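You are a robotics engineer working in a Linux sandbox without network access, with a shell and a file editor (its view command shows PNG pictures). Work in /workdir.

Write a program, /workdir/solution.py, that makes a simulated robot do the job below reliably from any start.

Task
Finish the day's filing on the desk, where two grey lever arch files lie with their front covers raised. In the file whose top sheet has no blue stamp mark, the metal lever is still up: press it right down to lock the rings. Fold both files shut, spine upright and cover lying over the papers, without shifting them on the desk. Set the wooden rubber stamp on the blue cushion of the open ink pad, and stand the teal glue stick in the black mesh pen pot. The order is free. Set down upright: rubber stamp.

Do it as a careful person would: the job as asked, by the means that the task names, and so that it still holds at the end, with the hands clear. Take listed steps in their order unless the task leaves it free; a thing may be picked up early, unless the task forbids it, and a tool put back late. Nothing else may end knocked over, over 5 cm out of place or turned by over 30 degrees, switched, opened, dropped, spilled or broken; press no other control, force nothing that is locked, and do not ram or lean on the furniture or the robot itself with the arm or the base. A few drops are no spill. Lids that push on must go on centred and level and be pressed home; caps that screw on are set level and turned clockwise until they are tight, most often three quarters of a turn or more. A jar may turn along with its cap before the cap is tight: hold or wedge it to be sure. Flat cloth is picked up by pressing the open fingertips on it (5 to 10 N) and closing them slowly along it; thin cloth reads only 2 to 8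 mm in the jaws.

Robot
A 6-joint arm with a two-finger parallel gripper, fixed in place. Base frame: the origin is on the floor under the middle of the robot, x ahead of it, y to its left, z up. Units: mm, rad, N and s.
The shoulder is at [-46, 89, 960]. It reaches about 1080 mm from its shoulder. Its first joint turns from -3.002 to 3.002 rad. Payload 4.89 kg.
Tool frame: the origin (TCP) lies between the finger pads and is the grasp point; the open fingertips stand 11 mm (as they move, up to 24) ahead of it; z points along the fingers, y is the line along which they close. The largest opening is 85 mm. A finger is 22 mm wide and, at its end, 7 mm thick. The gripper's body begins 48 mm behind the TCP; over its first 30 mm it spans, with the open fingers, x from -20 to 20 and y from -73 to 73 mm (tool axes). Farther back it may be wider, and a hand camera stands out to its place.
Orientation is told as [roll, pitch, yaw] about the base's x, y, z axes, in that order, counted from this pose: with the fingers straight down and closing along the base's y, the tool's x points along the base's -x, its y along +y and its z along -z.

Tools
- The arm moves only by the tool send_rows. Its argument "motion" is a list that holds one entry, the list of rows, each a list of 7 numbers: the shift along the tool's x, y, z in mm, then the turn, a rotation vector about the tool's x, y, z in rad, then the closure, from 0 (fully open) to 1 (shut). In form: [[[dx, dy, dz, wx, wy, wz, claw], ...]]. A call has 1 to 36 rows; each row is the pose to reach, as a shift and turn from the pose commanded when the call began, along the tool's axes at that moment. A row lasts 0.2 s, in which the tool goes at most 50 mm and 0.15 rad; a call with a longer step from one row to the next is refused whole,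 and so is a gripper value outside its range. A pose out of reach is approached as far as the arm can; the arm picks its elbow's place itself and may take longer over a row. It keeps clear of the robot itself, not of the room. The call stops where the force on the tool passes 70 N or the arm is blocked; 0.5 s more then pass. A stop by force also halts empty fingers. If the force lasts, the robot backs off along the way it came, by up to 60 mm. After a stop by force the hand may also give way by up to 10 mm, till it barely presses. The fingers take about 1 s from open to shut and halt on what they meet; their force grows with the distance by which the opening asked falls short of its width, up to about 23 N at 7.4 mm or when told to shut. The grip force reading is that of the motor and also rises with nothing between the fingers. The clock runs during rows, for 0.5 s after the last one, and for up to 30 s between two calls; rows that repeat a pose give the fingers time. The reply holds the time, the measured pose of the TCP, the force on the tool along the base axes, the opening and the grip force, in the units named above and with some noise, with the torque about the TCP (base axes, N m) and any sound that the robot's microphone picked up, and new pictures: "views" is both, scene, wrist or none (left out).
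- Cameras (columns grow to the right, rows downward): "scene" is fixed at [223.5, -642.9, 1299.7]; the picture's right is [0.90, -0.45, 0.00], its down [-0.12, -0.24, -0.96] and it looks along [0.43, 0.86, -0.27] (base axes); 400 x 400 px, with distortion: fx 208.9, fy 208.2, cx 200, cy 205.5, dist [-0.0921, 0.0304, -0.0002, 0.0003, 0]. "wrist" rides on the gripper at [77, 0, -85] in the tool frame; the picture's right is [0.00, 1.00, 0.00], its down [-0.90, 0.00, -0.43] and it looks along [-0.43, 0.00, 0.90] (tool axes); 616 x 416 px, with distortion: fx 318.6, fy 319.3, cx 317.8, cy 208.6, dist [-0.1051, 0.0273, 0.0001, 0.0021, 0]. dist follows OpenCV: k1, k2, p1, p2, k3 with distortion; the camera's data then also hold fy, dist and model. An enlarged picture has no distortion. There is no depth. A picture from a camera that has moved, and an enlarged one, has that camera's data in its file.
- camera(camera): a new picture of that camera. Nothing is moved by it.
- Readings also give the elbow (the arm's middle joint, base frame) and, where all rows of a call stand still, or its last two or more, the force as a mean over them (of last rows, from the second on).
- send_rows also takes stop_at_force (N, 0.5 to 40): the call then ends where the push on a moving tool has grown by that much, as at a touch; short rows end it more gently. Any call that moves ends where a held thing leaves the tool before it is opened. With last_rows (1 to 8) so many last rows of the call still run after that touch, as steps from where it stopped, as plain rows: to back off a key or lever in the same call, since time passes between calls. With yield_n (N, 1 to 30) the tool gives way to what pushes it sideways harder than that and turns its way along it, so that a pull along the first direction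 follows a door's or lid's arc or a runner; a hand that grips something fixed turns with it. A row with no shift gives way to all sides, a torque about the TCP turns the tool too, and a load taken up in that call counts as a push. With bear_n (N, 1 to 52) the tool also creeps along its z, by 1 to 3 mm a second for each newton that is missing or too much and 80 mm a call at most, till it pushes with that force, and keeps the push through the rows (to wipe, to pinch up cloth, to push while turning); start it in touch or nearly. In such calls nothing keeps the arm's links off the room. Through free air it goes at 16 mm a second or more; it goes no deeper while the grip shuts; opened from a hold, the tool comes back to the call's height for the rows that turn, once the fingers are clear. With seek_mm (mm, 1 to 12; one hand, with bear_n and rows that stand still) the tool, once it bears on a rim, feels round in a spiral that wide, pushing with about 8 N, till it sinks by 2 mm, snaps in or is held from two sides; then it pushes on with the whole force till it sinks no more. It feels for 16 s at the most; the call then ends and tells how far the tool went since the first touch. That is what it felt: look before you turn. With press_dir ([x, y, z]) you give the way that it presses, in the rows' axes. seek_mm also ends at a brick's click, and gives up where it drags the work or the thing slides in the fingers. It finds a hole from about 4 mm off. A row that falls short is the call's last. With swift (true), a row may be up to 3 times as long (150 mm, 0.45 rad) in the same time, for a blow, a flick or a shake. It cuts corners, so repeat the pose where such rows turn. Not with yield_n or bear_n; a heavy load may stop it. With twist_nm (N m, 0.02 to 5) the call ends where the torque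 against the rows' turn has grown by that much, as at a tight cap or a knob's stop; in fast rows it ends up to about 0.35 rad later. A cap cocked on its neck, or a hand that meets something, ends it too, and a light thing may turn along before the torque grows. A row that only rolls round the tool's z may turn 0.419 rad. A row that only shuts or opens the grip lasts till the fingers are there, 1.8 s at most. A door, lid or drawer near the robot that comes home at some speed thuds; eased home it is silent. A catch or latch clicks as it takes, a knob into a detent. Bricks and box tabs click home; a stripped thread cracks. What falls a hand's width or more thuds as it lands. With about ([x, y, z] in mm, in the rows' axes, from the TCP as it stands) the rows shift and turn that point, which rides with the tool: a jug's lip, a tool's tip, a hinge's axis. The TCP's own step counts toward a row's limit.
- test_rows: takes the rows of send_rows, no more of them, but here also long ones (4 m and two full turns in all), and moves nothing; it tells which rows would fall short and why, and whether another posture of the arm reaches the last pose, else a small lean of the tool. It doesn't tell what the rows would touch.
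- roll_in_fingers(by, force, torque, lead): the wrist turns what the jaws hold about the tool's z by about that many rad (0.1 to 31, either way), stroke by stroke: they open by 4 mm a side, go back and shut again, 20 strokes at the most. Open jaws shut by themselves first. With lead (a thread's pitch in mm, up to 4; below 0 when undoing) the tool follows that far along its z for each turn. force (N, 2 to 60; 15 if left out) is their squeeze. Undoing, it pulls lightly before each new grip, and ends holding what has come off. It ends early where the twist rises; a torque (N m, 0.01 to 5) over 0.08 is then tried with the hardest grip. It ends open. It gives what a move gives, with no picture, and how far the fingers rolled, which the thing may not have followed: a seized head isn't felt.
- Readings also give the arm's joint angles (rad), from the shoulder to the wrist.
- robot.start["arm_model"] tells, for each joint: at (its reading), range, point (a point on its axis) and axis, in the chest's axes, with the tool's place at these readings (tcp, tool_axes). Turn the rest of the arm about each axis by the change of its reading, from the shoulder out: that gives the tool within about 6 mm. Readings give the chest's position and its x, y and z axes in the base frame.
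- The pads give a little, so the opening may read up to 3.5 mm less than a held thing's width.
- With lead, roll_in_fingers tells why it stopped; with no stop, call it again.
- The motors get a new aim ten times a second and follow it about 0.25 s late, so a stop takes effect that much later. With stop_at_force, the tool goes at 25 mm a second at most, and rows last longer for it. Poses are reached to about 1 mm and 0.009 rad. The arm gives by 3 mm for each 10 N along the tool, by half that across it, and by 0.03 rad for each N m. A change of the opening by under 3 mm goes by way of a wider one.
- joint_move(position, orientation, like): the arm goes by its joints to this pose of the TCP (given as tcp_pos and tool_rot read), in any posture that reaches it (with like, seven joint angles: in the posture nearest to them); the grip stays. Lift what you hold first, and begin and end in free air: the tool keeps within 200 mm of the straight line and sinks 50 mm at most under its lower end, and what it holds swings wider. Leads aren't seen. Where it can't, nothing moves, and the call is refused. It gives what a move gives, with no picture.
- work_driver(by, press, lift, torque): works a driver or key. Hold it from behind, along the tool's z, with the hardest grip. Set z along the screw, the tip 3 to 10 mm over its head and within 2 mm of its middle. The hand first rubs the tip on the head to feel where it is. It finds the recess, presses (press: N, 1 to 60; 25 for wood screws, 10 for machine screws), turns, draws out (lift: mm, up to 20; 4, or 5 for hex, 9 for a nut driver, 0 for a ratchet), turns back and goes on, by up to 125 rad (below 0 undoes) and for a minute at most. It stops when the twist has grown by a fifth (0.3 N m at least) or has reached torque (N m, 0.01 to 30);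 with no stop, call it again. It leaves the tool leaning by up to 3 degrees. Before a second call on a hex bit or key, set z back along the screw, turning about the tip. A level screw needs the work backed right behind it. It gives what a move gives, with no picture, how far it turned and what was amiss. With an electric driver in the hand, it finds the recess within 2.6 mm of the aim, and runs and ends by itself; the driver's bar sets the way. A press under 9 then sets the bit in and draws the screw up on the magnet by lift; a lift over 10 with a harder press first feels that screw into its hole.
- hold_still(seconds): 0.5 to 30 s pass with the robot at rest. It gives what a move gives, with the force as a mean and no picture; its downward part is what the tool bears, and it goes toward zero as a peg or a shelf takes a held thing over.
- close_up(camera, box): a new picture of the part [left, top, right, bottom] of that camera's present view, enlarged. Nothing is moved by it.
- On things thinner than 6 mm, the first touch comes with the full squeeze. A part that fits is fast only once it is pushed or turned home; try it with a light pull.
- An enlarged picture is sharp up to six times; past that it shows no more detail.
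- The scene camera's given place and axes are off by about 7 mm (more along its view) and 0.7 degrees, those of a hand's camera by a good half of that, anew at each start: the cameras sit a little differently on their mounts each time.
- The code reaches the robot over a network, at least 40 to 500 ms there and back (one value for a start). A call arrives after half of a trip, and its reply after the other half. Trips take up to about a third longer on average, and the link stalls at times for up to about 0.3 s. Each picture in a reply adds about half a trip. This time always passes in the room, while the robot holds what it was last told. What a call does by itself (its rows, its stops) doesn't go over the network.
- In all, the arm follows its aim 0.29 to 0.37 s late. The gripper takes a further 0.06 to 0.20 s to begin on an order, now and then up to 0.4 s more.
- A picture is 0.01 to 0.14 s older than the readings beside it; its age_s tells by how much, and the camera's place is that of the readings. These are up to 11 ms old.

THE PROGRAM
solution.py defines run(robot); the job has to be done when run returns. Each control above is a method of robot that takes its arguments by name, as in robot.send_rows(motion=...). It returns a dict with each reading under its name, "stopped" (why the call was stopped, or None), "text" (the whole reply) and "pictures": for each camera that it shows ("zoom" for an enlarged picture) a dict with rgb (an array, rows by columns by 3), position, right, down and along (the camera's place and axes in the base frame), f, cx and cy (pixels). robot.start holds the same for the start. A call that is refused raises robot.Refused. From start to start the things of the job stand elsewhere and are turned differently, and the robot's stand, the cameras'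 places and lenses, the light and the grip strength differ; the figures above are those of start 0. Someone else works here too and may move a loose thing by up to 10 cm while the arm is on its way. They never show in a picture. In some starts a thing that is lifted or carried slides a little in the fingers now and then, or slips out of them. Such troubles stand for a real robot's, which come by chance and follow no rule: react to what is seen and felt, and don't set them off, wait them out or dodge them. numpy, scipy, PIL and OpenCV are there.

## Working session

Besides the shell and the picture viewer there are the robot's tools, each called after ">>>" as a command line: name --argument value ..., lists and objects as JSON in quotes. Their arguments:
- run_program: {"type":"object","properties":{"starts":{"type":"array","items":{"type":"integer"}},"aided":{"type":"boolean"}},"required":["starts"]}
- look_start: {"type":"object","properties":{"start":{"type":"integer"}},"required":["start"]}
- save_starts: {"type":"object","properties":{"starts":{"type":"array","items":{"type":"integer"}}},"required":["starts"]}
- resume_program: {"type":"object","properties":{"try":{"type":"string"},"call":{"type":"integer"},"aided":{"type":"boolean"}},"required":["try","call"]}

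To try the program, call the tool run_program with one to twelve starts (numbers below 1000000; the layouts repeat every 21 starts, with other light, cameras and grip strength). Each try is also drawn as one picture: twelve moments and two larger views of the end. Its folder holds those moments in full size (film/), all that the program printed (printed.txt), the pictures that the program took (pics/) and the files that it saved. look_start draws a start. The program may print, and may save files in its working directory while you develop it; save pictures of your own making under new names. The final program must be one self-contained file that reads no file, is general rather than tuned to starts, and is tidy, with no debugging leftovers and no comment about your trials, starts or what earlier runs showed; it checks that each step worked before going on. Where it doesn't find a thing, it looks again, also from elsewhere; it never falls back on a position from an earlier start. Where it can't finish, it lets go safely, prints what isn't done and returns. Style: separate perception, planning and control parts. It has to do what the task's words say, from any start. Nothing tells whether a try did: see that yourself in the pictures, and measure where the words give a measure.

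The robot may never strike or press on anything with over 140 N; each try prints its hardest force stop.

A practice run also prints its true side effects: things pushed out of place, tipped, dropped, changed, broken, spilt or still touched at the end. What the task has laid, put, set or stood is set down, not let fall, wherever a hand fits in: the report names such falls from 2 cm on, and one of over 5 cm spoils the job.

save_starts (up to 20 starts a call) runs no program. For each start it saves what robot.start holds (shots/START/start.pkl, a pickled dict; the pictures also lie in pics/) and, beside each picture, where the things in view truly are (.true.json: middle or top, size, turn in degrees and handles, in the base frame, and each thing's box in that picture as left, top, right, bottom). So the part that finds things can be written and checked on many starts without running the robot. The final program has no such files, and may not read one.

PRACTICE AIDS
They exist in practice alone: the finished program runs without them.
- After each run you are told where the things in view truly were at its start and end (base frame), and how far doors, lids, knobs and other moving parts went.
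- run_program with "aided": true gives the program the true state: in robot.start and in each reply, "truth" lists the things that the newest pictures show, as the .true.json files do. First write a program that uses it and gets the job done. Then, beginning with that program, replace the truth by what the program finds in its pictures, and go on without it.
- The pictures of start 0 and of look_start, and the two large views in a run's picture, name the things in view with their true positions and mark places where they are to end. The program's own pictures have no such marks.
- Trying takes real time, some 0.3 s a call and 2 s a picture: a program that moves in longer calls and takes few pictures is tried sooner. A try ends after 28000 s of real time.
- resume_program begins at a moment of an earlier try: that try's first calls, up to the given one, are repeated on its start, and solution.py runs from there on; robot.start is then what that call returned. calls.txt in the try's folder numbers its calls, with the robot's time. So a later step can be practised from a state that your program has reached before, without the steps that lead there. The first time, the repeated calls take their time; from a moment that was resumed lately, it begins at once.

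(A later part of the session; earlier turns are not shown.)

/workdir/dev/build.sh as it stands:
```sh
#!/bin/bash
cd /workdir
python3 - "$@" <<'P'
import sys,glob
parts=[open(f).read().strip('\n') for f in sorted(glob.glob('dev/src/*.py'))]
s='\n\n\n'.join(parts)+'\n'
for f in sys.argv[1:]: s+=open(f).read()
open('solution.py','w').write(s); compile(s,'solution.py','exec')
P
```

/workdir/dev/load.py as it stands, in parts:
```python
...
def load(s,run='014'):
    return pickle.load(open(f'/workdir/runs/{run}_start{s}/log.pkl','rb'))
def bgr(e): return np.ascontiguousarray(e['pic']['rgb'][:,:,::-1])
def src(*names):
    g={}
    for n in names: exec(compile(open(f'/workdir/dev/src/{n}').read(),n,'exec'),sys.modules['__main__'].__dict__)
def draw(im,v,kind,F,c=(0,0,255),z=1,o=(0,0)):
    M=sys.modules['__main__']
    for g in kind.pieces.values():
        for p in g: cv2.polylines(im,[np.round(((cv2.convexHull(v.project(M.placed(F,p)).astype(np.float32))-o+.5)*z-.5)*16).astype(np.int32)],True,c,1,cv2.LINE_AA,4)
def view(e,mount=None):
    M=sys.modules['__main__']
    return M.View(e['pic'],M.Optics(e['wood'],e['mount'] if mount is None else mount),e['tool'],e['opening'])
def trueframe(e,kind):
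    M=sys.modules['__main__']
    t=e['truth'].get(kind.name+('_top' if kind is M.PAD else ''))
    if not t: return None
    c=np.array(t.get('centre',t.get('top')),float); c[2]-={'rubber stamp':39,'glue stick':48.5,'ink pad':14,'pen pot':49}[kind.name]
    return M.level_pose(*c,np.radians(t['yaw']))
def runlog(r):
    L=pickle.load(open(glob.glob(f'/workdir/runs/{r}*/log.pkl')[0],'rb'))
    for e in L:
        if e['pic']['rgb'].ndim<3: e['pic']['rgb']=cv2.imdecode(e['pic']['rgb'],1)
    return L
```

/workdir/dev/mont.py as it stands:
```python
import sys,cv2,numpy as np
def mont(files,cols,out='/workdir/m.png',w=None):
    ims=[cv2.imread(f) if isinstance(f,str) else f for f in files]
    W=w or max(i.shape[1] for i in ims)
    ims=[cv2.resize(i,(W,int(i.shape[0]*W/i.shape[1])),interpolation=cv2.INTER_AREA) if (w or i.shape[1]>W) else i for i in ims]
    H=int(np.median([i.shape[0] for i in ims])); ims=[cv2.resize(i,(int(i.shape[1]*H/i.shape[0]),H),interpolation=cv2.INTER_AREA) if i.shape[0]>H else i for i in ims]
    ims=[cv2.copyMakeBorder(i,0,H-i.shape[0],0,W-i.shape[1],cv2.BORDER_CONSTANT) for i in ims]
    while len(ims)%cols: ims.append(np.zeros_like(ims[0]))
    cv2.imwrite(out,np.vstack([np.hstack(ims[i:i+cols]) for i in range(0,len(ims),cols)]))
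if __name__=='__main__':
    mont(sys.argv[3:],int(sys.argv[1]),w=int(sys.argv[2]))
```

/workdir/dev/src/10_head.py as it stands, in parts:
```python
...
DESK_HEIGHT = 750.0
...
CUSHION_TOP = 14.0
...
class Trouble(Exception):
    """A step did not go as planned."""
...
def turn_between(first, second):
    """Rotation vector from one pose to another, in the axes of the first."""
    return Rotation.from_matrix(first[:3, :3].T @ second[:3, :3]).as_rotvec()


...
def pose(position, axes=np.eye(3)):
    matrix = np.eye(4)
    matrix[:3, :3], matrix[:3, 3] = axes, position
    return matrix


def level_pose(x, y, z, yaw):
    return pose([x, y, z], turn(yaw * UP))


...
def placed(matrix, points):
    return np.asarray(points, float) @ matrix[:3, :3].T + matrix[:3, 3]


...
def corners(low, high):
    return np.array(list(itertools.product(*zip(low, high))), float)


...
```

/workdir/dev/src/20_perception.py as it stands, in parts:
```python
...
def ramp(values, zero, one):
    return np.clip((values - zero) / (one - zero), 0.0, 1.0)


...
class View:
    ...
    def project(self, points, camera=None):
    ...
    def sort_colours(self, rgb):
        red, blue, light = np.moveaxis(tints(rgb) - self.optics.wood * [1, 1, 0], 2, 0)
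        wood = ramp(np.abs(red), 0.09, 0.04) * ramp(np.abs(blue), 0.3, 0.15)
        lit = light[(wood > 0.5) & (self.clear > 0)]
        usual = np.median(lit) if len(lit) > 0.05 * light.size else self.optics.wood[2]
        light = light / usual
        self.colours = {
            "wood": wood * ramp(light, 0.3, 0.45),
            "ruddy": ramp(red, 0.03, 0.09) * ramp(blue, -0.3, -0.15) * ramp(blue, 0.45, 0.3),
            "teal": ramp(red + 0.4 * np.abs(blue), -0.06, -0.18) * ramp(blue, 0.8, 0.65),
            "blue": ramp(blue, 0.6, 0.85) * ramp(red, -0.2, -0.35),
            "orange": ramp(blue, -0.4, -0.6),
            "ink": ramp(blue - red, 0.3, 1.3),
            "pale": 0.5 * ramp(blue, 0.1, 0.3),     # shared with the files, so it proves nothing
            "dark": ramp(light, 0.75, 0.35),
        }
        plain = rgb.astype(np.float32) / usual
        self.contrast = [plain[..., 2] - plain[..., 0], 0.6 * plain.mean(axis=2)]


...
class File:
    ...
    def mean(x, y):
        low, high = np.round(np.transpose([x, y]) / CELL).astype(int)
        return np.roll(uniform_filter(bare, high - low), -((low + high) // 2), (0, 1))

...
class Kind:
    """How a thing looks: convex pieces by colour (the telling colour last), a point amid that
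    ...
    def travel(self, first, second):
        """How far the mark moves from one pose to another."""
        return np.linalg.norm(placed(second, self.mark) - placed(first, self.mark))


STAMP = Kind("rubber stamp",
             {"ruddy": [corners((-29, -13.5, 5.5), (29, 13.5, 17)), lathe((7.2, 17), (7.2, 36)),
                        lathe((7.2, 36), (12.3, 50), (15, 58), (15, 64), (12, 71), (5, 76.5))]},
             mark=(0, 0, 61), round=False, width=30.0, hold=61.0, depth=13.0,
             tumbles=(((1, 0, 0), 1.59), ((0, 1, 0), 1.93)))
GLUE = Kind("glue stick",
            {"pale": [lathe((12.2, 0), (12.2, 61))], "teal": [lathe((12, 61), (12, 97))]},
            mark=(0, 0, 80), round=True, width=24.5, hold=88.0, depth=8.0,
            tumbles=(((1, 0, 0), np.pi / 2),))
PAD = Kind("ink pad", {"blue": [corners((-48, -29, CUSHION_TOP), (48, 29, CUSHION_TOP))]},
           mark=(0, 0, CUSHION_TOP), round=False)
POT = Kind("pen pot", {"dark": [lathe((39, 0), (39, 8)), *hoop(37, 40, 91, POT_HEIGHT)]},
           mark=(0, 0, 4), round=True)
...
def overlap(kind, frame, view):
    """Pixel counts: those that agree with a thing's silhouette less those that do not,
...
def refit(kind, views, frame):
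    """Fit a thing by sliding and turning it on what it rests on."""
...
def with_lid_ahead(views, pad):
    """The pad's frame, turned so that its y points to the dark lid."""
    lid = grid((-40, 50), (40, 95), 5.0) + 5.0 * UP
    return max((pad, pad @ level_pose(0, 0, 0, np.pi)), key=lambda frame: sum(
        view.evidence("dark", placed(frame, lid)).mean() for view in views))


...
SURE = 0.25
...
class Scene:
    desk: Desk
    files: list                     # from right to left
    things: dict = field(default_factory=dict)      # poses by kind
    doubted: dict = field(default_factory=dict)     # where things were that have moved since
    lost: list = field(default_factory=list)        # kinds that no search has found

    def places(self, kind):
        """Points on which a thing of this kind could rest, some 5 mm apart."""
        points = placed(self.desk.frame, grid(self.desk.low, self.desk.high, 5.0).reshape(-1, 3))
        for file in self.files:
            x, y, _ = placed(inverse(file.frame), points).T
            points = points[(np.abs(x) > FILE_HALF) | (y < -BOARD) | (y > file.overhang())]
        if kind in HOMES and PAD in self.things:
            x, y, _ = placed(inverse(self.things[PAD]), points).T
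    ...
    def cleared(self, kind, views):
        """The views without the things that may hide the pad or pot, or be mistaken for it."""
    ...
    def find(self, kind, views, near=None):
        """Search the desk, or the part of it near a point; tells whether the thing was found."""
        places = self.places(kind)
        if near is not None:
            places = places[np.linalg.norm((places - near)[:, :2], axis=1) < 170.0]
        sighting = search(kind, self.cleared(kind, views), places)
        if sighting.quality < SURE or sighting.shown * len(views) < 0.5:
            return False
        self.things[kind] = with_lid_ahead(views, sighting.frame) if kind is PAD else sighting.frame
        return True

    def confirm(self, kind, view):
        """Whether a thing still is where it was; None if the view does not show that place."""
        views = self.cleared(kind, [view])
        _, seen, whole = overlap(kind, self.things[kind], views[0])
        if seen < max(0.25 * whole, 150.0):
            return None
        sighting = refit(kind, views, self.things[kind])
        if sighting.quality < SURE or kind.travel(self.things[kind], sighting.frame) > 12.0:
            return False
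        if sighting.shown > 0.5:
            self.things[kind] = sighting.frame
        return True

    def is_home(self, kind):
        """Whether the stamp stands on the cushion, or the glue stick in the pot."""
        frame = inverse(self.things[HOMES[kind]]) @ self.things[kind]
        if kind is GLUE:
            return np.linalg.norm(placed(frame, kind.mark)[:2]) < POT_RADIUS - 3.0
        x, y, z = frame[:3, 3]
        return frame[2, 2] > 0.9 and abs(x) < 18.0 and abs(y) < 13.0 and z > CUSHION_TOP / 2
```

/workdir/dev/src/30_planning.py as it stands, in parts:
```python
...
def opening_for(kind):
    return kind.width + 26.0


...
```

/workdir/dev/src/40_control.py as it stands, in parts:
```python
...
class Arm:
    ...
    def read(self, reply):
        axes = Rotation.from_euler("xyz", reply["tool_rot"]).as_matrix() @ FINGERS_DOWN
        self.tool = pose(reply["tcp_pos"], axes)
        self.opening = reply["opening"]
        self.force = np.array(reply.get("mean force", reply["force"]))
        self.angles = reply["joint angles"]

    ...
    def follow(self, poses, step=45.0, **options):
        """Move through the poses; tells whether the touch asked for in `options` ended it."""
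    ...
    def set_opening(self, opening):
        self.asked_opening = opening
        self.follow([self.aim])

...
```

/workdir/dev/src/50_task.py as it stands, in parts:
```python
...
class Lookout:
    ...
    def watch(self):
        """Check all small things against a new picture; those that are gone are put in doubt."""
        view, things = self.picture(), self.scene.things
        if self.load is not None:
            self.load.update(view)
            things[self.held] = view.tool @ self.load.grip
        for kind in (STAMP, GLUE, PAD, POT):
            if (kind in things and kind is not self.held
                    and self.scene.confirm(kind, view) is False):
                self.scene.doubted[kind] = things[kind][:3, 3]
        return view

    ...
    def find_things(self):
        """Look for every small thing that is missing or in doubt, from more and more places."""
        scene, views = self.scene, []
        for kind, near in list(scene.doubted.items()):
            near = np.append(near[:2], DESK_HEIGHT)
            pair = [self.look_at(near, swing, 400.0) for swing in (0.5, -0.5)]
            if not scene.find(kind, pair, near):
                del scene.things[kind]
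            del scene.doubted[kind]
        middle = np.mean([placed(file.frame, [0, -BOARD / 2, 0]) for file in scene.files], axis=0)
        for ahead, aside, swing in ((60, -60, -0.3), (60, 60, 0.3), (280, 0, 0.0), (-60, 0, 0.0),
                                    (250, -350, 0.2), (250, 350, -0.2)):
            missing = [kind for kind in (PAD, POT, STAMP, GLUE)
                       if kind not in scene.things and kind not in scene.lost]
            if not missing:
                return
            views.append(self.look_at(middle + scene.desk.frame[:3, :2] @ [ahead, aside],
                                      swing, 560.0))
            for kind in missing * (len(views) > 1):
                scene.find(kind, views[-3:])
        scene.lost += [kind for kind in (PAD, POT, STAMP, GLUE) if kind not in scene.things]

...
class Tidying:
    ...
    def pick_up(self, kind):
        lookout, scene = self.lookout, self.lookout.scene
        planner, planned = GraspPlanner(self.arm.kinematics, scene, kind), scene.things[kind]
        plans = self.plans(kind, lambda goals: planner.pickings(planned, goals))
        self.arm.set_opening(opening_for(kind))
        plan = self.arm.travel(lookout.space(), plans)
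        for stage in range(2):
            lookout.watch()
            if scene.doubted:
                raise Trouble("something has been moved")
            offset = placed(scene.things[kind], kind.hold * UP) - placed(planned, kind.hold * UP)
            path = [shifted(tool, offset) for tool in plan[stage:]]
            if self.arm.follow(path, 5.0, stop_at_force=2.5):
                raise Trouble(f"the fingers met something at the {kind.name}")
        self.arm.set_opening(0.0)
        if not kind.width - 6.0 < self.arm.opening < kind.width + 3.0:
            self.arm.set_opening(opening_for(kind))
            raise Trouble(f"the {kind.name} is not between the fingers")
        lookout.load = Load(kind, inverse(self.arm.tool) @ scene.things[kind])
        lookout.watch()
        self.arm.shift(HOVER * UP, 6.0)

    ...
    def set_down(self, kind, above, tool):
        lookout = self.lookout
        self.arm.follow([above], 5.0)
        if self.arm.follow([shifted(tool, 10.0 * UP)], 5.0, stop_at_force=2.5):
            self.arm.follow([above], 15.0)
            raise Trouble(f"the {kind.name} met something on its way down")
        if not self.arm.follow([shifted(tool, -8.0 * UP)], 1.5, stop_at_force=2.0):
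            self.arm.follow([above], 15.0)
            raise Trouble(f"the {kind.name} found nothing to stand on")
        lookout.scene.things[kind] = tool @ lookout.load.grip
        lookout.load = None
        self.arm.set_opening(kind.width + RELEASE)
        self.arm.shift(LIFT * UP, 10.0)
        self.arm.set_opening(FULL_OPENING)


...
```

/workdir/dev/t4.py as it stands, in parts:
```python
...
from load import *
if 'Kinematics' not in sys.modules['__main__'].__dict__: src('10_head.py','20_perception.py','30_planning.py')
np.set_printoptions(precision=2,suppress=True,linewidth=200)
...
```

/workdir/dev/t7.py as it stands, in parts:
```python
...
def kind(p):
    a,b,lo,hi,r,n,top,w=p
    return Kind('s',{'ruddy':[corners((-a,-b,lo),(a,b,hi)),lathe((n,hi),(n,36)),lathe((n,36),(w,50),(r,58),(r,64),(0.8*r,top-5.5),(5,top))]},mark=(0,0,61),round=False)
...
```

>>> run_program --starts '[0,2,12,13,9,19]' --aided true

```text
start 0: the program ran to its end; ended at 385 s after 249 calls; force stops 0; side effects: none; picture: runs/017_start0/film.png
truly, at the start (base frame, mm): voucher file spine middle [875.0, 220.0, 751.0], turned to 0.0 degrees (shut 90.0, open 0.0); bill file spine middle [400.0, 695.0, 751.0], turned to 0.0 degrees (shut 90.0, open 0.0); rubber stamp middle [643.0, 272.0, 789.0], turned 122.0 degrees; ink pad top [728.0, 321.0, 764.0], turned -132.0 degrees; glue stick middle [709.0, 504.0, 798.0], turned 142.0 degrees; pen pot middle [905.0, 480.0, 799.0], turned 31.0 degrees; bill file cover middle [404.0, 685.0, 888.0], turned to 108.0 degrees (shut 101.0, open 0.0); bill file lever middle [429.0, 617.0, 768.0], turned to -0.0 degrees (shut 0.0, open 68.0)
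truly, at the end (base frame, mm): voucher file spine middle [902.0, 196.0, 787.0], turned to 91.0 degrees (shut 90.0, open 0.0); bill file spine middle [429.0, 669.0, 787.0], turned to 90.9 degrees (shut 90.0, open 0.0); rubber stamp middle [725.0, 324.0, 803.0], turned 47.0 degrees; ink pad top [728.0, 321.0, 764.0], turned -132.0 degrees; glue stick middle [906.0, 482.0, 802.0], turned 127.0 degrees; pen pot middle [905.0, 480.0, 799.0], turned 31.0 degrees; ink pad middle [755.0, 297.0, 758.0], turned -132.0 degrees; voucher file arches middle [916.0, 176.0, 787.0], turned to -0.0 degrees (shut 0.0, open 25.0)
truly, parts that move: voucher file spine turns from 90 (shut) to 0 (open) degrees: 0 at the start, 0 to 91.1 on the way, 91 at the end; bill file spine turns from 90 (shut) to 0 (open) degrees: 0 at the start, 0 to 91.1 on the way, 90.9 at the end; bill file cover turns from 101 (shut) to 0 (open) degrees: 108 at the start, 101.7 to 108 on the way, 101.9 at the end; bill file lever turns from 0 (shut) to 68 (open) degrees: -0 at the start, -0 to -0 on the way, -0 at the end; bill file arches turns from 0 (shut) to 25 (open) degrees: -0 at the start, -0 to -0 on the way, -0 at the end; voucher file cover turns from 101 (shut) to 0 (open) degrees: 108 at the start, 102.5 to 108 on the way, 102.5 at the end; voucher file arches turns from 0 (shut) to 25 (open) degrees: 24 at the start, -0 to 24 on the way, -0 at the end; voucher file lever turns from 0 (shut) to 68 (open) degrees: 68 at the start, -0 to 68 on the way, -0 at the end

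start 2: the program ran to its end; ended at 367 s after 241 calls; force stops 0; side effects: none; picture: runs/017_start2/film.png
truly, at the start (base frame, mm): voucher file spine middle [774.0, -114.0, 751.0], turned to 0.0 degrees (shut 90.0, open 0.0); bill file spine middle [774.0, 559.0, 751.0], turned to 0.0 degrees (shut 90.0, open 0.0); rubber stamp middle [692.0, 17.0, 789.0], turned 178.0 degrees; ink pad top [845.0, 10.0, 764.0], turned -64.0 degrees; glue stick middle [656.0, -36.0, 798.0], turned -165.0 degrees; pen pot middle [1046.0, 250.0, 799.0], turned 174.0 degrees
truly, at the end (base frame, mm): voucher file spine middle [779.0, -150.0, 787.0], turned to 91.0 degrees (shut 90.0, open 0.0); bill file spine middle [776.0, 520.0, 787.0], turned to 90.8 degrees (shut 90.0, open 0.0); rubber stamp middle [842.0, 10.0, 803.0], turned 117.0 degrees; ink pad top [845.0, 10.0, 764.0], turned -64.0 degrees; glue stick middle [1046.0, 250.0, 802.0], turned -150.0 degrees; pen pot middle [1046.0, 250.0, 799.0], turned 174.0 degrees; bill file cover middle [772.0, 380.0, 789.0], turned to 102.0 degrees (shut 101.0, open 0.0); ink pad middle [878.0, 26.0, 758.0], turned -64.0 degrees; stamped bill middle [764.0, 374.0, 753.0], its own corners [[625.0, 483.0, 753.0], [616.0, 279.0, 753.0], [898.0, 274.0, 753.0], [912.0, 471.0, 753.0]], 100% lying open
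truly, parts that move: voucher file spine turns from 90 (shut) to 0 (open) degrees: 0 at the start, 0 to 91 on the way, 91 at the end; bill file spine turns from 90 (shut) to 0 (open) degrees: 0 at the start, 0 to 91.3 on the way, 90.8 at the end; voucher file lever turns from 0 (shut) to 68 (open) degrees: 68 at the start, -0 to 68 on the way, -0 at the end; bill file cover turns from 101 (shut) to 0 (open) degrees: 108 at the start, 101.5 to 108 on the way, 102 at the end; bill file arches turns from 0 (shut) to 25 (open) degrees: -0 at the start, -0 to -0 on the way, -0 at the end; bill file lever turns from 0 (shut) to 68 (open) degrees: -0 at the start, -0 to -0 on the way, -0 at the end; voucher file cover turns from 101 (shut) to 0 (open) degrees: 108 at the start, 102.5 to 108 on the way, 102.5 at the end; voucher file arches turns from 0 (shut) to 25 (open) degrees: 24 at the start, -0 to 24 on the way, -0 at the end

start 12: the program ran to its end; ended at 1280 s after 902 calls; force stops 0; side effects: none; picture: runs/017_start12/film.png
truly, at the start (base frame, mm): voucher file spine middle [674.0, -164.0, 751.0], turned to 0.0 degrees (shut 90.0, open 0.0); bill file spine middle [674.0, 513.0, 751.0], turned to 0.0 degrees (shut 90.0, open 0.0); rubber stamp middle [619.0, -37.0, 789.0], turned -34.0 degrees; ink pad top [1006.0, 67.0, 764.0], turned 147.0 degrees; glue stick middle [605.0, -105.0, 798.0], turned 153.0 degrees; pen pot middle [561.0, 87.0, 799.0], turned -82.0 degrees; voucher file cover middle [670.0, -173.0, 887.0], turned to 108.0 degrees (shut 101.0, open 0.0)
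truly, at the end (base frame, mm): voucher file spine middle [674.0, -200.0, 787.0], turned to 91.2 degrees (shut 90.0, open 0.0); bill file spine middle [675.0, 476.0, 787.0], turned to 90.8 degrees (shut 90.0, open 0.0); rubber stamp middle [619.0, -37.0, 789.0], turned -34.0 degrees; ink pad top [1006.0, 67.0, 764.0], turned 147.0 degrees; glue stick middle [605.0, -105.0, 798.0], turned 153.0 degrees; pen pot middle [561.0, 87.0, 799.0], turned -82.0 degrees; bill file cover middle [671.0, 336.0, 789.0], turned to 102.0 degrees (shut 101.0, open 0.0); bill file arches middle [671.0, 452.0, 787.0], turned to -0.0 degrees (shut 0.0, open 25.0); bill file middle [671.0, 335.0, 776.0], turned -90.0 degrees
truly, parts that move: voucher file spine turns from 90 (shut) to 0 (open) degrees: 0 at the start, 0 to 91.2 on the way, 91.2 at the end; bill file spine turns from 90 (shut) to 0 (open) degrees: 0 at the start, 0 to 90.8 on the way, 90.8 at the end; voucher file cover turns from 101 (shut) to 0 (open) degrees: 108 at the start, 102.2 to 108 on the way, 102.3 at the end; voucher file lever turns from 0 (shut) to 68 (open) degrees: 68 at the start, -0 to 68 on the way, -0 at the end; voucher file arches turns from 0 (shut) to 25 (open) degrees: 24 at the start, -0 to 24 on the way, -0 at the end; bill file cover turns from 101 (shut) to 0 (open) degrees: 108 at the start, 101.8 to 108 on the way, 102 at the end; bill file arches turns from 0 (shut) to 25 (open) degrees: -0 at the start, -0 to -0 on the way, -0 at the end; bill file lever turns from 0 (shut) to 68 (open) degrees: -0 at the start, -0 to -0 on the way, -0 at the end
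[188 331s]   TROUBLE pick_up something has been moved
[188 331s]  TROUBLE put_away something has been moved
[236 399s]   TROUBLE pick_up something has been moved
[236 399s]  TROUBLE put_away something has been moved
[284 468s]   TROUBLE pick_up something has been moved
[284 468s]  TROUBLE put_away something has been moved
[332 537s]   TROUBLE pick_up something has been moved
[332 537s]  TROUBLE put_away something has been moved
[380 607s]   TROUBLE pick_up something has been moved
[380 607s]  TROUBLE put_away something has been moved
[429 677s]   TROUBLE pick_up something has been moved
[429 677s]  TROUBLE put_away something has been moved
[477 745s]   TROUBLE pick_up something has been moved
[477 745s]  TROUBLE put_away something has been moved
[525 813s]   TROUBLE pick_up something has been moved
[525 813s]  TROUBLE put_away something has been moved
[560 860s]   TROUBLE pick_up something has been moved
[560 860s]  TROUBLE put_away something has been moved
[607 917s]   TROUBLE pick_up something has been moved
[607 917s]  TROUBLE put_away something has been moved
[654 974s]   TROUBLE pick_up something has been moved
[654 974s]  TROUBLE put_away something has been moved
[701 1032s]   TROUBLE pick_up something has been moved
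[701 1032s]  TROUBLE put_away something has been moved
[748 1089s]   TROUBLE pick_up something has been moved
[748 1089s]  TROUBLE put_away something has been moved
[795 1146s]   TROUBLE pick_up something has been moved
[795 1146s]  TROUBLE put_away something has been moved
[842 1204s]   TROUBLE pick_up something has been moved
[842 1204s]  TROUBLE put_away something has been moved
[889 1261s]   TROUBLE pick_up something has been moved
[889 1261s]  TROUBLE put_away something has been moved
Not done: putting the rubber stamp to the ink pad (something has been moved)
Not done: putting the glue stick to the pen pot (something has been moved)

start 13: the program ran to its end; ended at 390 s after 242 calls; force stops 0; side effects: none; picture: runs/017_start13/film.png
truly, at the start (base frame, mm): voucher file lever middle [609.0, 481.0, 814.0], turned to 68.0 degrees (shut 0.0, open 68.0); voucher file spine middle [557.0, 537.0, 751.0], turned to 0.0 degrees (shut 90.0, open 0.0); bill file spine middle [135.0, 959.0, 751.0], turned to 0.0 degrees (shut 90.0, open 0.0); rubber stamp middle [422.0, 583.0, 789.0], turned 38.0 degrees; ink pad top [513.0, 624.0, 764.0], turned -45.0 degrees; glue stick middle [378.0, 706.0, 798.0], turned 157.0 degrees; pen pot middle [455.0, 733.0, 799.0], turned -45.0 degrees; cash voucher middle [676.0, 411.0, 753.0], its own corners [[504.0, 373.0, 753.0], [653.0, 225.0, 753.0], [863.0, 436.0, 753.0], [713.0, 584.0, 753.0]], 100% lying open; cash voucher middle [678.0, 414.0, 753.0], its own corners [[505.0, 379.0, 753.0], [651.0, 228.0, 753.0], [865.0, 435.0, 753.0], [719.0, 586.0, 753.0]], 100% lying open; cash voucher middle [682.0, 414.0, 754.0], its own corners [[510.0, 380.0, 753.0], [657.0, 229.0, 753.0], [869.0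, 436.0, 753.0], [723.0, 587.0, 753.0]], 100% lying open; voucher file middle [680.0, 409.0, 776.0], turned -45.0 degrees; voucher file cover middle [561.0, 528.0, 887.0], turned to 108.0 degrees (shut 101.0, open 0.0); voucher file arches middle [588.0, 501.0, 789.0], turned to 24.0 degrees (shut 0.0, open 25.0)
truly, at the end (base frame, mm): voucher file spine middle [586.0, 511.0, 786.0], turned to 93.6 degrees (shut 90.0, open 0.0); bill file spine middle [163.0, 934.0, 787.0], turned to 92.4 degrees (shut 90.0, open 0.0); rubber stamp middle [507.0, 625.0, 803.0], turned -44.0 degrees; ink pad top [513.0, 624.0, 764.0], turned -45.0 degrees; glue stick middle [456.0, 733.0, 802.0], turned 157.0 degrees; pen pot middle [455.0, 733.0, 799.0], turned -45.0 degrees; ink pad middle [538.0, 650.0, 758.0], turned -45.0 degrees; bill file cover middle [261.0, 831.0, 789.0], turned to 100.3 degrees (shut 101.0, open 0.0); voucher file arches middle [599.0, 493.0, 787.0], turned to 0.0 degrees (shut 0.0, open 25.0); bill file middle [259.0, 832.0, 776.0], turned -45.0 degrees
truly, parts that move: voucher file lever turns from 0 (shut) to 68 (open) degrees: 68 at the start, -0 to 68 on the way, -0 at the end; voucher file spine turns from 90 (shut) to 0 (open) degrees: 0 at the start, 0 to 93.6 on the way, 93.6 at the end; bill file spine turns from 90 (shut) to 0 (open) degrees: 0 at the start, 0 to 92.4 on the way, 92.4 at the end; voucher file cover turns from 101 (shut) to 0 (open) degrees: 108 at the start, 99.9 to 108 on the way, 99.9 at the end; voucher file arches turns from 0 (shut) to 25 (open) degrees: 24 at the start, -0 to 24 on the way, 0 at the end; bill file cover turns from 101 (shut) to 0 (open) degrees: 108 at the start, 100.3 to 108 on the way, 100.3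 at the end; bill file arches turns from 0 (shut) to 25 (open) degrees: -0 at the start, -0 to -0 on the way, -0 at the end; bill file lever turns from 0 (shut) to 68 (open) degrees: -0 at the start, -0 to -0 on the way, -0 at the end

start 9: the program ran to its end; ended at 347 s after 239 calls; force stops 0; side effects: none; picture: runs/017_start9/film.png
truly, at the start (base frame, mm): voucher file lever middle [411.0, -608.0, 814.0], turned to 68.0 degrees (shut 0.0, open 68.0); voucher file spine middle [467.0, -557.0, 751.0], turned to 0.0 degrees (shut 90.0, open 0.0); bill file spine middle [898.0, -125.0, 751.0], turned to 0.0 degrees (shut 90.0, open 0.0); rubber stamp middle [575.0, -330.0, 789.0], turned -79.0 degrees; ink pad top [756.0, -626.0, 764.0], turned 174.0 degrees; glue stick middle [451.0, -383.0, 798.0], turned 78.0 degrees; pen pot middle [646.0, -416.0, 799.0], turned 112.0 degrees; voucher file cover middle [458.0, -561.0, 887.0], turned to 108.0 degrees (shut 101.0, open 0.0); voucher file arches middle [431.0, -587.0, 789.0], turned to 24.0 degrees (shut 0.0, open 25.0)
truly, at the end (base frame, mm): voucher file spine middle [443.0, -583.0, 787.0], turned to 91.0 degrees (shut 90.0, open 0.0); bill file spine middle [874.0, -154.0, 787.0], turned to 91.0 degrees (shut 90.0, open 0.0); rubber stamp middle [755.0, -623.0, 803.0], turned -7.0 degrees; ink pad top [756.0, -626.0, 764.0], turned 174.0 degrees; glue stick middle [648.0, -417.0, 802.0], turned 93.0 degrees; pen pot middle [646.0, -416.0, 799.0], turned 112.0 degrees; bill file cover middle [771.0, -251.0, 789.0], turned to 101.8 degrees (shut 101.0, open 0.0); bill file middle [771.0, -251.0, 776.0], turned -135.0 degrees
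truly, parts that move: voucher file lever turns from 0 (shut) to 68 (open) degrees: 68 at the start, -0 to 68 on the way, -0 at the end; voucher file spine turns from 90 (shut) to 0 (open) degrees: 0 at the start, 0 to 91 on the way, 91 at the end; bill file spine turns from 90 (shut) to 0 (open) degrees: 0 at the start, 0 to 91 on the way, 91 at the end; voucher file cover turns from 101 (shut) to 0 (open) degrees: 108 at the start, 102.5 to 108 on the way, 102.5 at the end; voucher file arches turns from 0 (shut) to 25 (open) degrees: 24 at the start, -0 to 24 on the way, -0 at the end; bill file cover turns from 101 (shut) to 0 (open) degrees: 108 at the start, 101.8 to 108 on the way, 101.8 at the end; bill file arches turns from 0 (shut) to 25 (open) degrees: -0 at the start, -0 to -0 on the way, -0 at the end; bill file lever turns from 0 (shut) to 68 (open) degrees: -0 at the start, -0 to -0 on the way, -0 at the end

start 19: the program ran to its end; ended at 418 s after 241 calls; force stops 0; side effects: none; picture: runs/017_start19/film.png
truly, at the start (base frame, mm): voucher file spine middle [628.0, 467.0, 751.0], turned to 0.0 degrees (shut 90.0, open 0.0); bill file spine middle [126.0, 968.0, 751.0], turned to 0.0 degrees (shut 90.0, open 0.0); rubber stamp middle [386.0, 536.0, 789.0], turned 119.0 degrees; ink pad top [589.0, 604.0, 764.0], turned 46.0 degrees; glue stick middle [448.0, 484.0, 798.0], turned -50.0 degrees; pen pot middle [636.0, 819.0, 799.0], turned 92.0 degrees
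truly, at the end (base frame, mm): voucher file spine middle [654.0, 444.0, 787.0], turned to 91.0 degrees (shut 90.0, open 0.0); rubber stamp middle [583.0, 604.0, 803.0], turned 46.0 degrees; ink pad top [589.0, 604.0, 764.0], turned 46.0 degrees; glue stick middle [635.0, 822.0, 802.0], turned -30.0 degrees; pen pot middle [636.0, 819.0, 799.0], turned 92.0 degrees; ink pad middle [563.0, 629.0, 758.0], turned 46.0 degrees
truly, parts that move: voucher file spine turns from 90 (shut) to 0 (open) degrees: 0 at the start, 0 to 91 on the way, 91 at the end; bill file spine turns from 90 (shut) to 0 (open) degrees: 0 at the start, 0 to 91.1 on the way, 90.8 at the end; voucher file lever turns from 0 (shut) to 68 (open) degrees: 68 at the start, -0 to 68 on the way, -0 at the end; bill file cover turns from 101 (shut) to 0 (open) degrees: 108 at the start, 101.7 to 108 on the way, 102 at the end; bill file arches turns from 0 (shut) to 25 (open) degrees: -0 at the start, -0 to -0 on the way, -0 at the end; bill file lever turns from 0 (shut) to 68 (open) degrees: -0 at the start, -0 to -0 on the way, -0 at the end; voucher file cover turns from 101 (shut) to 0 (open) degrees: 108 at the start, 102.5 to 108 on the way, 102.5 at the end; voucher file arches turns from 0 (shut) to 25 (open) degrees: 24 at the start, -0 to 24 on the way, -0 at the end
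```

```bash
cd /workdir; awk '/put_away rubber/{c++} c>=1&&c<3' runs/017_start12/trace.txt | cut -c1-150 | head -48; grep -c "" runs/017_start12/trace.txt; grep -h False runs/017_start{0,2,13,9,19}/trace.txt runs/016*/trace.txt | cut -c1-150
```

```text
[129 250s] put_away rubber stamp
[129 250s]  inspect ink pad
[138 263s]    search ink pad q0.99 s1.0 [1004.3   65.1  750. ] y143 t0 true [1006.0, 67.0, 764.0] y147.0 tNone
[138 263s]    search pen pot q0.09 s0.1 [904.  604.8 750. ] y0 t0 true [561.0, 87.0, 799.0] y-82.0 t0
[138 263s]    search rubber stamp q0.97 s1.1 [619.8 -37.7 750. ] y146 t0 true [619.0, -37.0, 789.0] y-34.0 t0
[138 263s]    search glue stick q0.92 s1.0 [ 605.7 -106.6  750. ] y0 t0 true [605.0, -105.0, 798.0] y153.0 t0
[142 268s]    ink  True q1.00 s1.0 d1.2 [1004.2   66.3  750. ] y149 t0 true [1006.0, 67.0, 764.0] y147.0 tNone
[142 268s]    search pen pot q-0.00 s0.0 [1447.8  545.6  750. ] y0 t0 true [561.0, 87.0, 799.0] y-82.0 t0
[146 272s]    rubb True q0.96 s1.2 d1.1 [618.7 -37.9 750. ] y145 t0 true [619.0, -37.0, 789.0] y-34.0 t0
[146 272s]    glue True q0.87 s1.0 d1.0 [ 605.2 -105.7  750. ] y0 t0 true [605.0, -105.0, 798.0] y153.0 t0
[146 272s]    ink  True q0.99 s1.0 d2.0 [1003.4   64.4  750. ] y148 t0 true [1006.0, 67.0, 764.0] y147.0 tNone
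[146 272s]    search pen pot q0.00 s0.0 [1447.8  545.9  750. ] y0 t0 true [561.0, 87.0, 799.0] y-82.0 t0
[150 278s]    ink  True q1.00 s1.0 d0.5 [1003.9   64.5  750. ] y148 t0 true [1006.0, 67.0, 764.0] y147.0 tNone
[150 278s]    search pen pot q0.27 s1.2 [561.8  86.1 750. ] y0 t0 true [561.0, 87.0, 799.0] y-82.0 t0
[154 283s]    ink  True q1.00 s1.0 d2.0 [1001.9   65.   750. ] y147 t0 true [1006.0, 67.0, 764.0] y147.0 tNone
[154 283s]  inspect rubber stamp
[158 288s]    rubb True q0.98 s1.2 d1.0 [619.5 -37.3 750. ] y145 t0 true [619.0, -37.0, 789.0] y-34.0 t0
[158 288s]    glue True q0.93 s1.0 d0.7 [ 605.5 -105.1  750. ] y0 t0 true [605.0, -105.0, 798.0] y153.0 t0
[158 288s]    ink  True q1.00 s1.0 d1.3 [1002.9   64.1  750. ] y147 t0 true [1006.0, 67.0, 764.0] y147.0 tNone
[158 288s]    pen  False q-0.07 s1.3 d0.0 [561.8  86.1 750. ] y0 t0 true [561.0, 87.0, 799.0] y-82.0 t0
[162 293s]    rubb True q0.98 s1.2 d0.8 [618.6 -37.2 750. ] y144 t0 true [619.0, -37.0, 789.0] y-34.0 t0
[162 293s]    glue True q0.92 s1.0 d1.0 [ 604.6 -104.7  750. ] y0 t0 true [605.0, -105.0, 798.0] y153.0 t0
[162 293s]    pen  True q0.26 s1.3 d0.5 [561.8  86.6 750. ] y0 t0 true [561.0, 87.0, 799.0] y-82.0 t0
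[166 298s]    rubb True q0.98 s1.4 d0.4 [618.2 -37.1 750. ] y149 t0 true [619.0, -37.0, 789.0] y-34.0 t0
[166 298s]    glue True q0.90 s0.6 d0.6 [ 604.7 -105.3  750. ] y0 t0 true [605.0, -105.0, 798.0] y153.0 t0
[166 298s]    ink  True q0.99 s1.0 d0.3 [1003.1   64.3  750. ] y147 t0 true [1006.0, 67.0, 764.0] y147.0 tNone
[166 298s]    pen  True q0.54 s1.3 d1.3 [562.2  85.3 750. ] y0 t0 true [561.0, 87.0, 799.0] y-82.0 t0
[166 298s]    search pen pot q0.40 s1.3 [562.1  86.  750. ] y0 t0 true [561.0, 87.0, 799.0] y-82.0 t0
[170 303s]    rubb True q0.97 s1.3 d1.6 [619.8 -37.  750. ] y146 t0 true [619.0, -37.0, 789.0] y-34.0 t0
[170 303s]    glue True q0.94 s1.0 d1.0 [ 605.7 -105.1  750. ] y0 t0 true [605.0, -105.0, 798.0] y153.0 t0
[170 303s]    ink  True q1.00 s1.0 d0.6 [1003.5   64.9  750. ] y147 t0 true [1006.0, 67.0, 764.0] y147.0 tNone
[170 303s]    pen  False q0.11 s1.4 d0.0 [562.1  86.  750. ] y0 t0 true [561.0, 87.0, 799.0] y-82.0 t0
[174 307s]    rubb True q0.99 s1.2 d1.1 [618.8 -37.2 750. ] y144 t0 true [619.0, -37.0, 789.0] y-34.0 t0
[174 307s]    glue True q0.92 s1.0 d1.1 [ 604.7 -104.6  750. ] y0 t0 true [605.0, -105.0, 798.0] y153.0 t0
[174 307s]    pen  True q0.26 s1.3 d0.6 [562.1  86.6 750. ] y0 t0 true [561.0, 87.0, 799.0] y-82.0 t0
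[178 312s]    rubb True q0.98 s1.4 d0.5 [618.4 -36.9 750. ] y147 t0 true [619.0, -37.0, 789.0] y-34.0 t0
[178 312s]    glue True q0.91 s0.6 d0.8 [ 604.8 -105.4  750. ] y0 t0 true [605.0, -105.0, 798.0] y153.0 t0
[178 312s]    ink  True q0.99 s1.0 d0.4 [1003.2   64.6  750. ] y147 t0 true [1006.0, 67.0, 764.0] y147.0 tNone
[178 312s]    pen  True q0.53 s1.3 d1.1 [562.5  85.6 750. ] y0 t0 true [561.0, 87.0, 799.0] y-82.0 t0
[178 312s]    search pen pot q0.39 s1.3 [562.2  86.2 750. ] y0 t0 true [561.0, 87.0, 799.0] y-82.0 t0
[182 316s]    rubb True q0.99 s1.1 d1.0 [619.1 -37.6 750. ] y147 t0 true [619.0, -37.0, 789.0] y-34.0 t0
[182 316s]    glue True q0.94 s1.0 d0.4 [ 605.1 -105.2  750. ] y0 t0 true [605.0, -105.0, 798.0] y153.0 t0
[182 316s]    pen  False q-0.13 s1.2 d0.0 [562.2  86.2 750. ] y0 t0 true [561.0, 87.0, 799.0] y-82.0 t0
[182 316s]  pick_up rubber stamp
[188 331s]    rubb True q0.95 s1.1 d0.2 [618.9 -37.6 750. ] y145 t0 true [619.0, -37.0, 789.0] y-34.0 t0
[188 331s]    glue True q0.92 s1.0 d0.6 [ 604.9 -104.7  750. ] y0 t0 true [605.0, -105.0, 798.0] y153.0 t0
[188 331s]   TROUBLE pick_up something has been moved
[188 331s]  TROUBLE put_away something has been moved
782
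```

```bash
cd /workdir/dev; cat > t9.py <<'P'
from load import *
src('10_head.py','20_perception.py')
ims=[]
for r,calls in (('017_start12',(158,162,166,182)),('017_start19',None),('017_start13',None)):
    L=runlog(r)
    E=[e for e in L if e['call'] in calls] if calls else [e for e in L if POT.name in e['things'] and overlap(POT,trueframe(e,POT),view(e))[1]>1500][:2]
    for e in E:
        v=view(e); F=trueframe(e,POT)
        p=v.project(placed(F,POT.points)); c=(p.min(0)+p.max(0))/2; o=np.round(c-[80,80]).astype(int); o=np.clip(o,0,[616-160,416-160])
        cr=np.s_[o[1]:o[1]+160,o[0]:o[0]+160]
        a=cv2.resize(bgr(e)[cr],None,fx=2,fy=2,interpolation=cv2.INTER_CUBIC); b=cv2.resize(cv2.cvtColor((v.colours['dark'][cr]*255).astype(np.uint8),cv2.COLOR_GRAY2BGR),None,fx=2,fy=2); draw(b,v,Kind('',{'d':POT.pieces['dark'][:1]},0,0),F,(0,0,255),2,o)
        ims.append(np.hstack([a,b]))
mont(ims,3,w=520)
P
python3 t9.py; cd ..; for r in runs/016_* runs/017_*; do echo $r $(grep -E "pen +(True|False)" $r/trace.txt | sed 's/.* q\([-0-9.]*\) .*/\1/' | sort -n | head -3); done
```

```text
runs/016_start1 0.67 0.68 0.69
runs/016_start5 0.58 0.64 0.72
runs/016_start6 0.47 0.69 0.70
runs/017_start0 0.76 0.77 0.78
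runs/017_start12 -0.13 -0.13 -0.12
runs/017_start13 0.58 0.65 0.66
runs/017_start19 0.76 0.77 0.78
runs/017_start2 0.62 0.64 0.67
runs/017_start9 0.44 0.58 0.66
```

View /workdir/m.png

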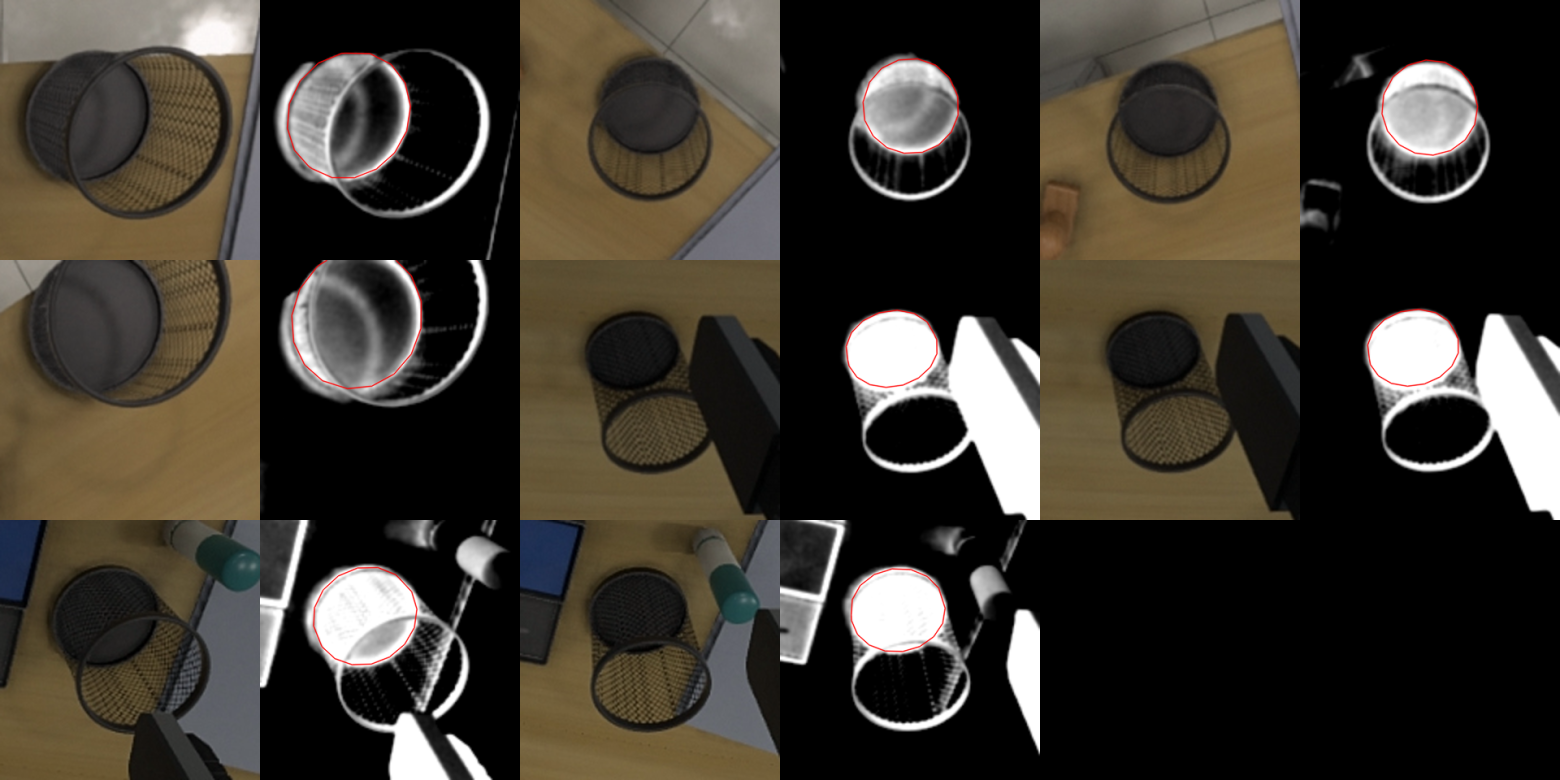

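```bash
cd /workdir/dev; cat > ed.py <<'P'
def sub(f,a,b):
    p='/workdir/dev/src/'+{'h':'10_head.py','p':'20_perception.py','l':'30_planning.py','c':'40_control.py','t':'50_task.py'}[f]
    s=open(p).read(); assert s.count(a)==1,(f,a,s.count(a)); open(p,'w').write(s.replace(a,b))
P
python3 - <<'P'
from ed import sub
sub('p','"dark": ramp(light, 0.75, 0.35),','"dark": ramp(light - 0.4 * ramp(blue, 0.0, 0.4), 0.75, 0.35),')
sub('p','''    lost: list = field(default_factory=list)        # kinds that no search has found
''','''    misjudged: list = field(default_factory=list)   # kinds, once for each doubt that proved wrong
    lost: list = field(default_factory=list)        # kinds that no search has found
''')
sub('p','''        self.things[kind] = with_lid_ahead(views, sighting.frame) if kind is PAD else sighting.frame
''','''        if kind in self.things and kind.travel(self.things[kind], sighting.frame) < 5.0:
            self.misjudged.append(kind)
        self.things[kind] = with_lid_ahead(views, sighting.frame) if kind is PAD else sighting.frame
''')
sub('p','''        if sighting.quality < SURE or kind.travel(self.things[kind], sighting.frame) > 12.0:
            return False
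        if sighting.shown > 0.5:
''','''        travel, wrong = kind.travel(self.things[kind], sighting.frame), self.misjudged.count(kind)
        if sighting.quality < SURE - 0.4 * wrong or travel > 12.0 + 6.0 * wrong:
            return False
        if sighting.shown > 0.5 and sighting.quality > SURE and travel < 12.0:
''')
sub('t','''            if self.arm.follow(path, 5.0, stop_at_force=2.5):
                raise Trouble(f"the fingers met something at the {kind.name}")
''','''            if self.arm.follow(path, 5.0, stop_at_force=2.5):
                scene.doubt(kind)
                raise Trouble(f"the fingers met something at the {kind.name}")
''')
sub('t','''            self.arm.set_opening(opening_for(kind))
            raise Trouble(f"the {kind.name} is not''','''            self.arm.set_opening(opening_for(kind))
            scene.doubt(kind)
            raise Trouble(f"the {kind.name} is not''')
sub('t','self.scene.doubted[kind] = things[kind][:3, 3]','self.scene.doubt(kind)')
sub('t','''            lookout.load = None
            lookout.scene.doubted[load.kind] = (self.arm.tool @ load.grip)[:3, 3]
''','''            lookout.load = None
            lookout.scene.things[load.kind] = self.arm.tool @ load.grip
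            lookout.scene.doubt(load.kind)
''')
sub('t','''        for kind, near in list(scene.doubted.items()):
            near = np.append(near[:2], DESK_HEIGHT)
''','''        for kind in list(scene.doubted):
            near = np.append(scene.things[kind][:2, 3], DESK_HEIGHT)
''')
sub('t','            del scene.doubted[kind]\n','            scene.doubted.remove(kind)\n')
sub('p','    doubted: dict = field(default_factory=dict)     # where things were that have moved since\n','    doubted: list = field(default_factory=list)     # kinds that may have moved since\n')
sub('p','''    def is_home(self, kind):''','''    def doubt(self, kind):
        if kind not in self.doubted:
            self.doubted.append(kind)

    def is_home(self, kind):''')
P
cat > t10.py <<'P'
from load import *
src('10_head.py','20_perception.py')
np.set_printoptions(precision=2,suppress=True,linewidth=200)
import os
K={k.name:k for k in (STAMP,GLUE,PAD,POT)}
for r in sys.argv[1:]:
    L=runlog(r)[:60]; R={k:[] for k in K.values()}
    for e in L:
        if not e['things']: continue
        v=view(e); sc=Scene(None,[]); sc.things={K[n]:f for n,f in e['things'].items()}
        for k in sc.things:
            if k.name==e['held']: continue
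            F=trueframe(e,k)
            if F is None or e['truth'].get(k.name,{}).get('tilt',0)>20: continue
            if k is PAD: F=pose(F[:3,3],sc.things[k][:3,:3])
            u=sc.cleared(k,[v]); a,seen,whole=overlap(k,F,u[0])
            if seen<max(.25*whole,150): continue
            s=refit(k,u,F); R[k].append((s.quality,k.travel(F,s.frame) if s.shown>.5 else 0))
    print(r,*[f"{k.name[:4]} q{np.min(x,0)[0]:.2f}/{np.median(x,0)[0]:.2f} d{np.median(x,0)[1]:.1f}/{np.max(x,0)[1]:.1f} |" for k,x in R.items() if x])
P
python3 t10.py 016_start1 016_start5 016_start6 017_start0 017_start12 017_start13 017_start19 017_start2 017_start9
```

```text
016_start1 rubb q0.83/0.90 d1.4/2.3 | glue q0.59/0.80 d1.6/2.5 | ink  q0.21/0.79 d2.7/4.4 | pen  q0.61/0.84 d1.1/6.5 |
016_start5 rubb q0.65/0.87 d1.6/4.1 | glue q0.84/0.93 d1.4/2.3 | ink  q-0.25/0.81 d4.0/7.5 | pen  q0.84/0.93 d1.4/3.9 |
016_start6 rubb q0.72/0.85 d0.5/2.3 | glue q0.77/0.97 d0.7/1.7 | ink  q0.20/0.87 d3.5/4.3 | pen  q0.82/0.85 d1.6/3.1 |
017_start0 rubb q0.56/0.86 d2.0/3.4 | glue q0.73/0.92 d1.3/2.6 | ink  q0.24/0.93 d3.2/4.7 | pen  q0.86/0.91 d1.3/2.4 |
017_start12 rubb q0.95/0.98 d0.6/1.2 | glue q0.88/0.92 d0.6/1.0 | ink  q0.99/1.00 d3.6/4.5 | pen  q0.88/0.93 d1.1/2.2 |
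017_start13 rubb q0.60/0.87 d1.5/2.5 | glue q0.83/0.95 d1.3/3.1 | ink  q0.03/0.94 d3.5/6.7 | pen  q0.87/0.94 d1.1/4.9 |
017_start19 rubb q0.63/0.87 d2.5/3.5 | glue q0.76/0.95 d3.0/4.0 | ink  q0.02/0.91 d2.8/5.4 | pen  q0.79/0.89 d1.3/2.8 |
017_start2 rubb q0.69/0.90 d1.1/1.6 | glue q0.77/0.95 d1.4/1.9 | ink  q0.25/0.92 d3.0/3.4 | pen  q0.82/0.87 d1.1/1.7 |
017_start9 rubb q0.73/0.85 d0.8/1.4 | glue q0.79/0.97 d0.6/1.2 | ink  q0.39/0.90 d3.6/4.5 | pen  q0.84/0.93 d1.2/2.6 |
```

```bash
cd /workdir/dev; cat > t11.py <<'P'
from load import *
src('10_head.py','20_perception.py')
np.set_printoptions(precision=2,suppress=True,linewidth=200)
D=[]
for r in '016_start1 016_start5 016_start6 017_start0 017_start13 017_start19 017_start2 017_start9'.split():
    n=0
    for e in runlog(r):
        if e['held']: break
        if PAD.name not in e['things']: continue
        v=view(e); F=trueframe(e,PAD); a,seen,whole=overlap(PAD,F,v)
        if seen>0.95*whole and n<4: D.append((v,F)); n+=1
def kind(p): return Kind('p',{'blue':[corners((-p[0]+p[3],-p[1]+p[4],p[2]),(p[0]+p[3],p[1]+p[4],p[2]))]},mark=(0,0,14),round=False)
p=np.array([48,29,14,0,0.]); sz=[overlap(PAD,F,v)[1] for v,F in D]
p=minimize(lambda q:-sum(overlap(kind(q),F,v)[0]/z for (v,F),z in zip(D,sz))/len(D),p,method='Nelder-Mead',options=dict(initial_simplex=np.vstack([p,p+np.eye(5)*2]),maxfev=400)).x
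print(len(D),p)
for k in (PAD,kind([p[0],p[1],14,0,0]),kind([p[0]+.5,p[1]+.5,14,0,0])):
    S=[refit(k,[v],F@level_pose(3,-3,0,0.08)) for v,F in D]
    E=np.array([[k.travel(F,s.frame),np.degrees(turn_between(F,s.frame)[2]),s.quality] for s,(v,F) in zip(S,D)]); print(np.sqrt((E**2).mean(0)),np.abs(E).max(0))
P
python3 t11.py
```

```text
15 [50.81 32.16 14.58 -1.03 -0.68]
[2.86 1.5  0.99] [4.58 4.89 1.  ]
[1.7  0.3  0.97] [2.49 0.71 1.  ]
[1.77 0.41 0.95] [2.62 0.98 0.98]
```

```bash
cd /workdir/dev; python3 - <<'P'
from ed import sub
sub('p','corners((-48, -29, CUSHION_TOP), (48, 29, CUSHION_TOP))','corners((-51, -32, CUSHION_TOP), (51, 32, CUSHION_TOP))')
P
./build.sh dev/dbg.py
```

```text
(no output)
```

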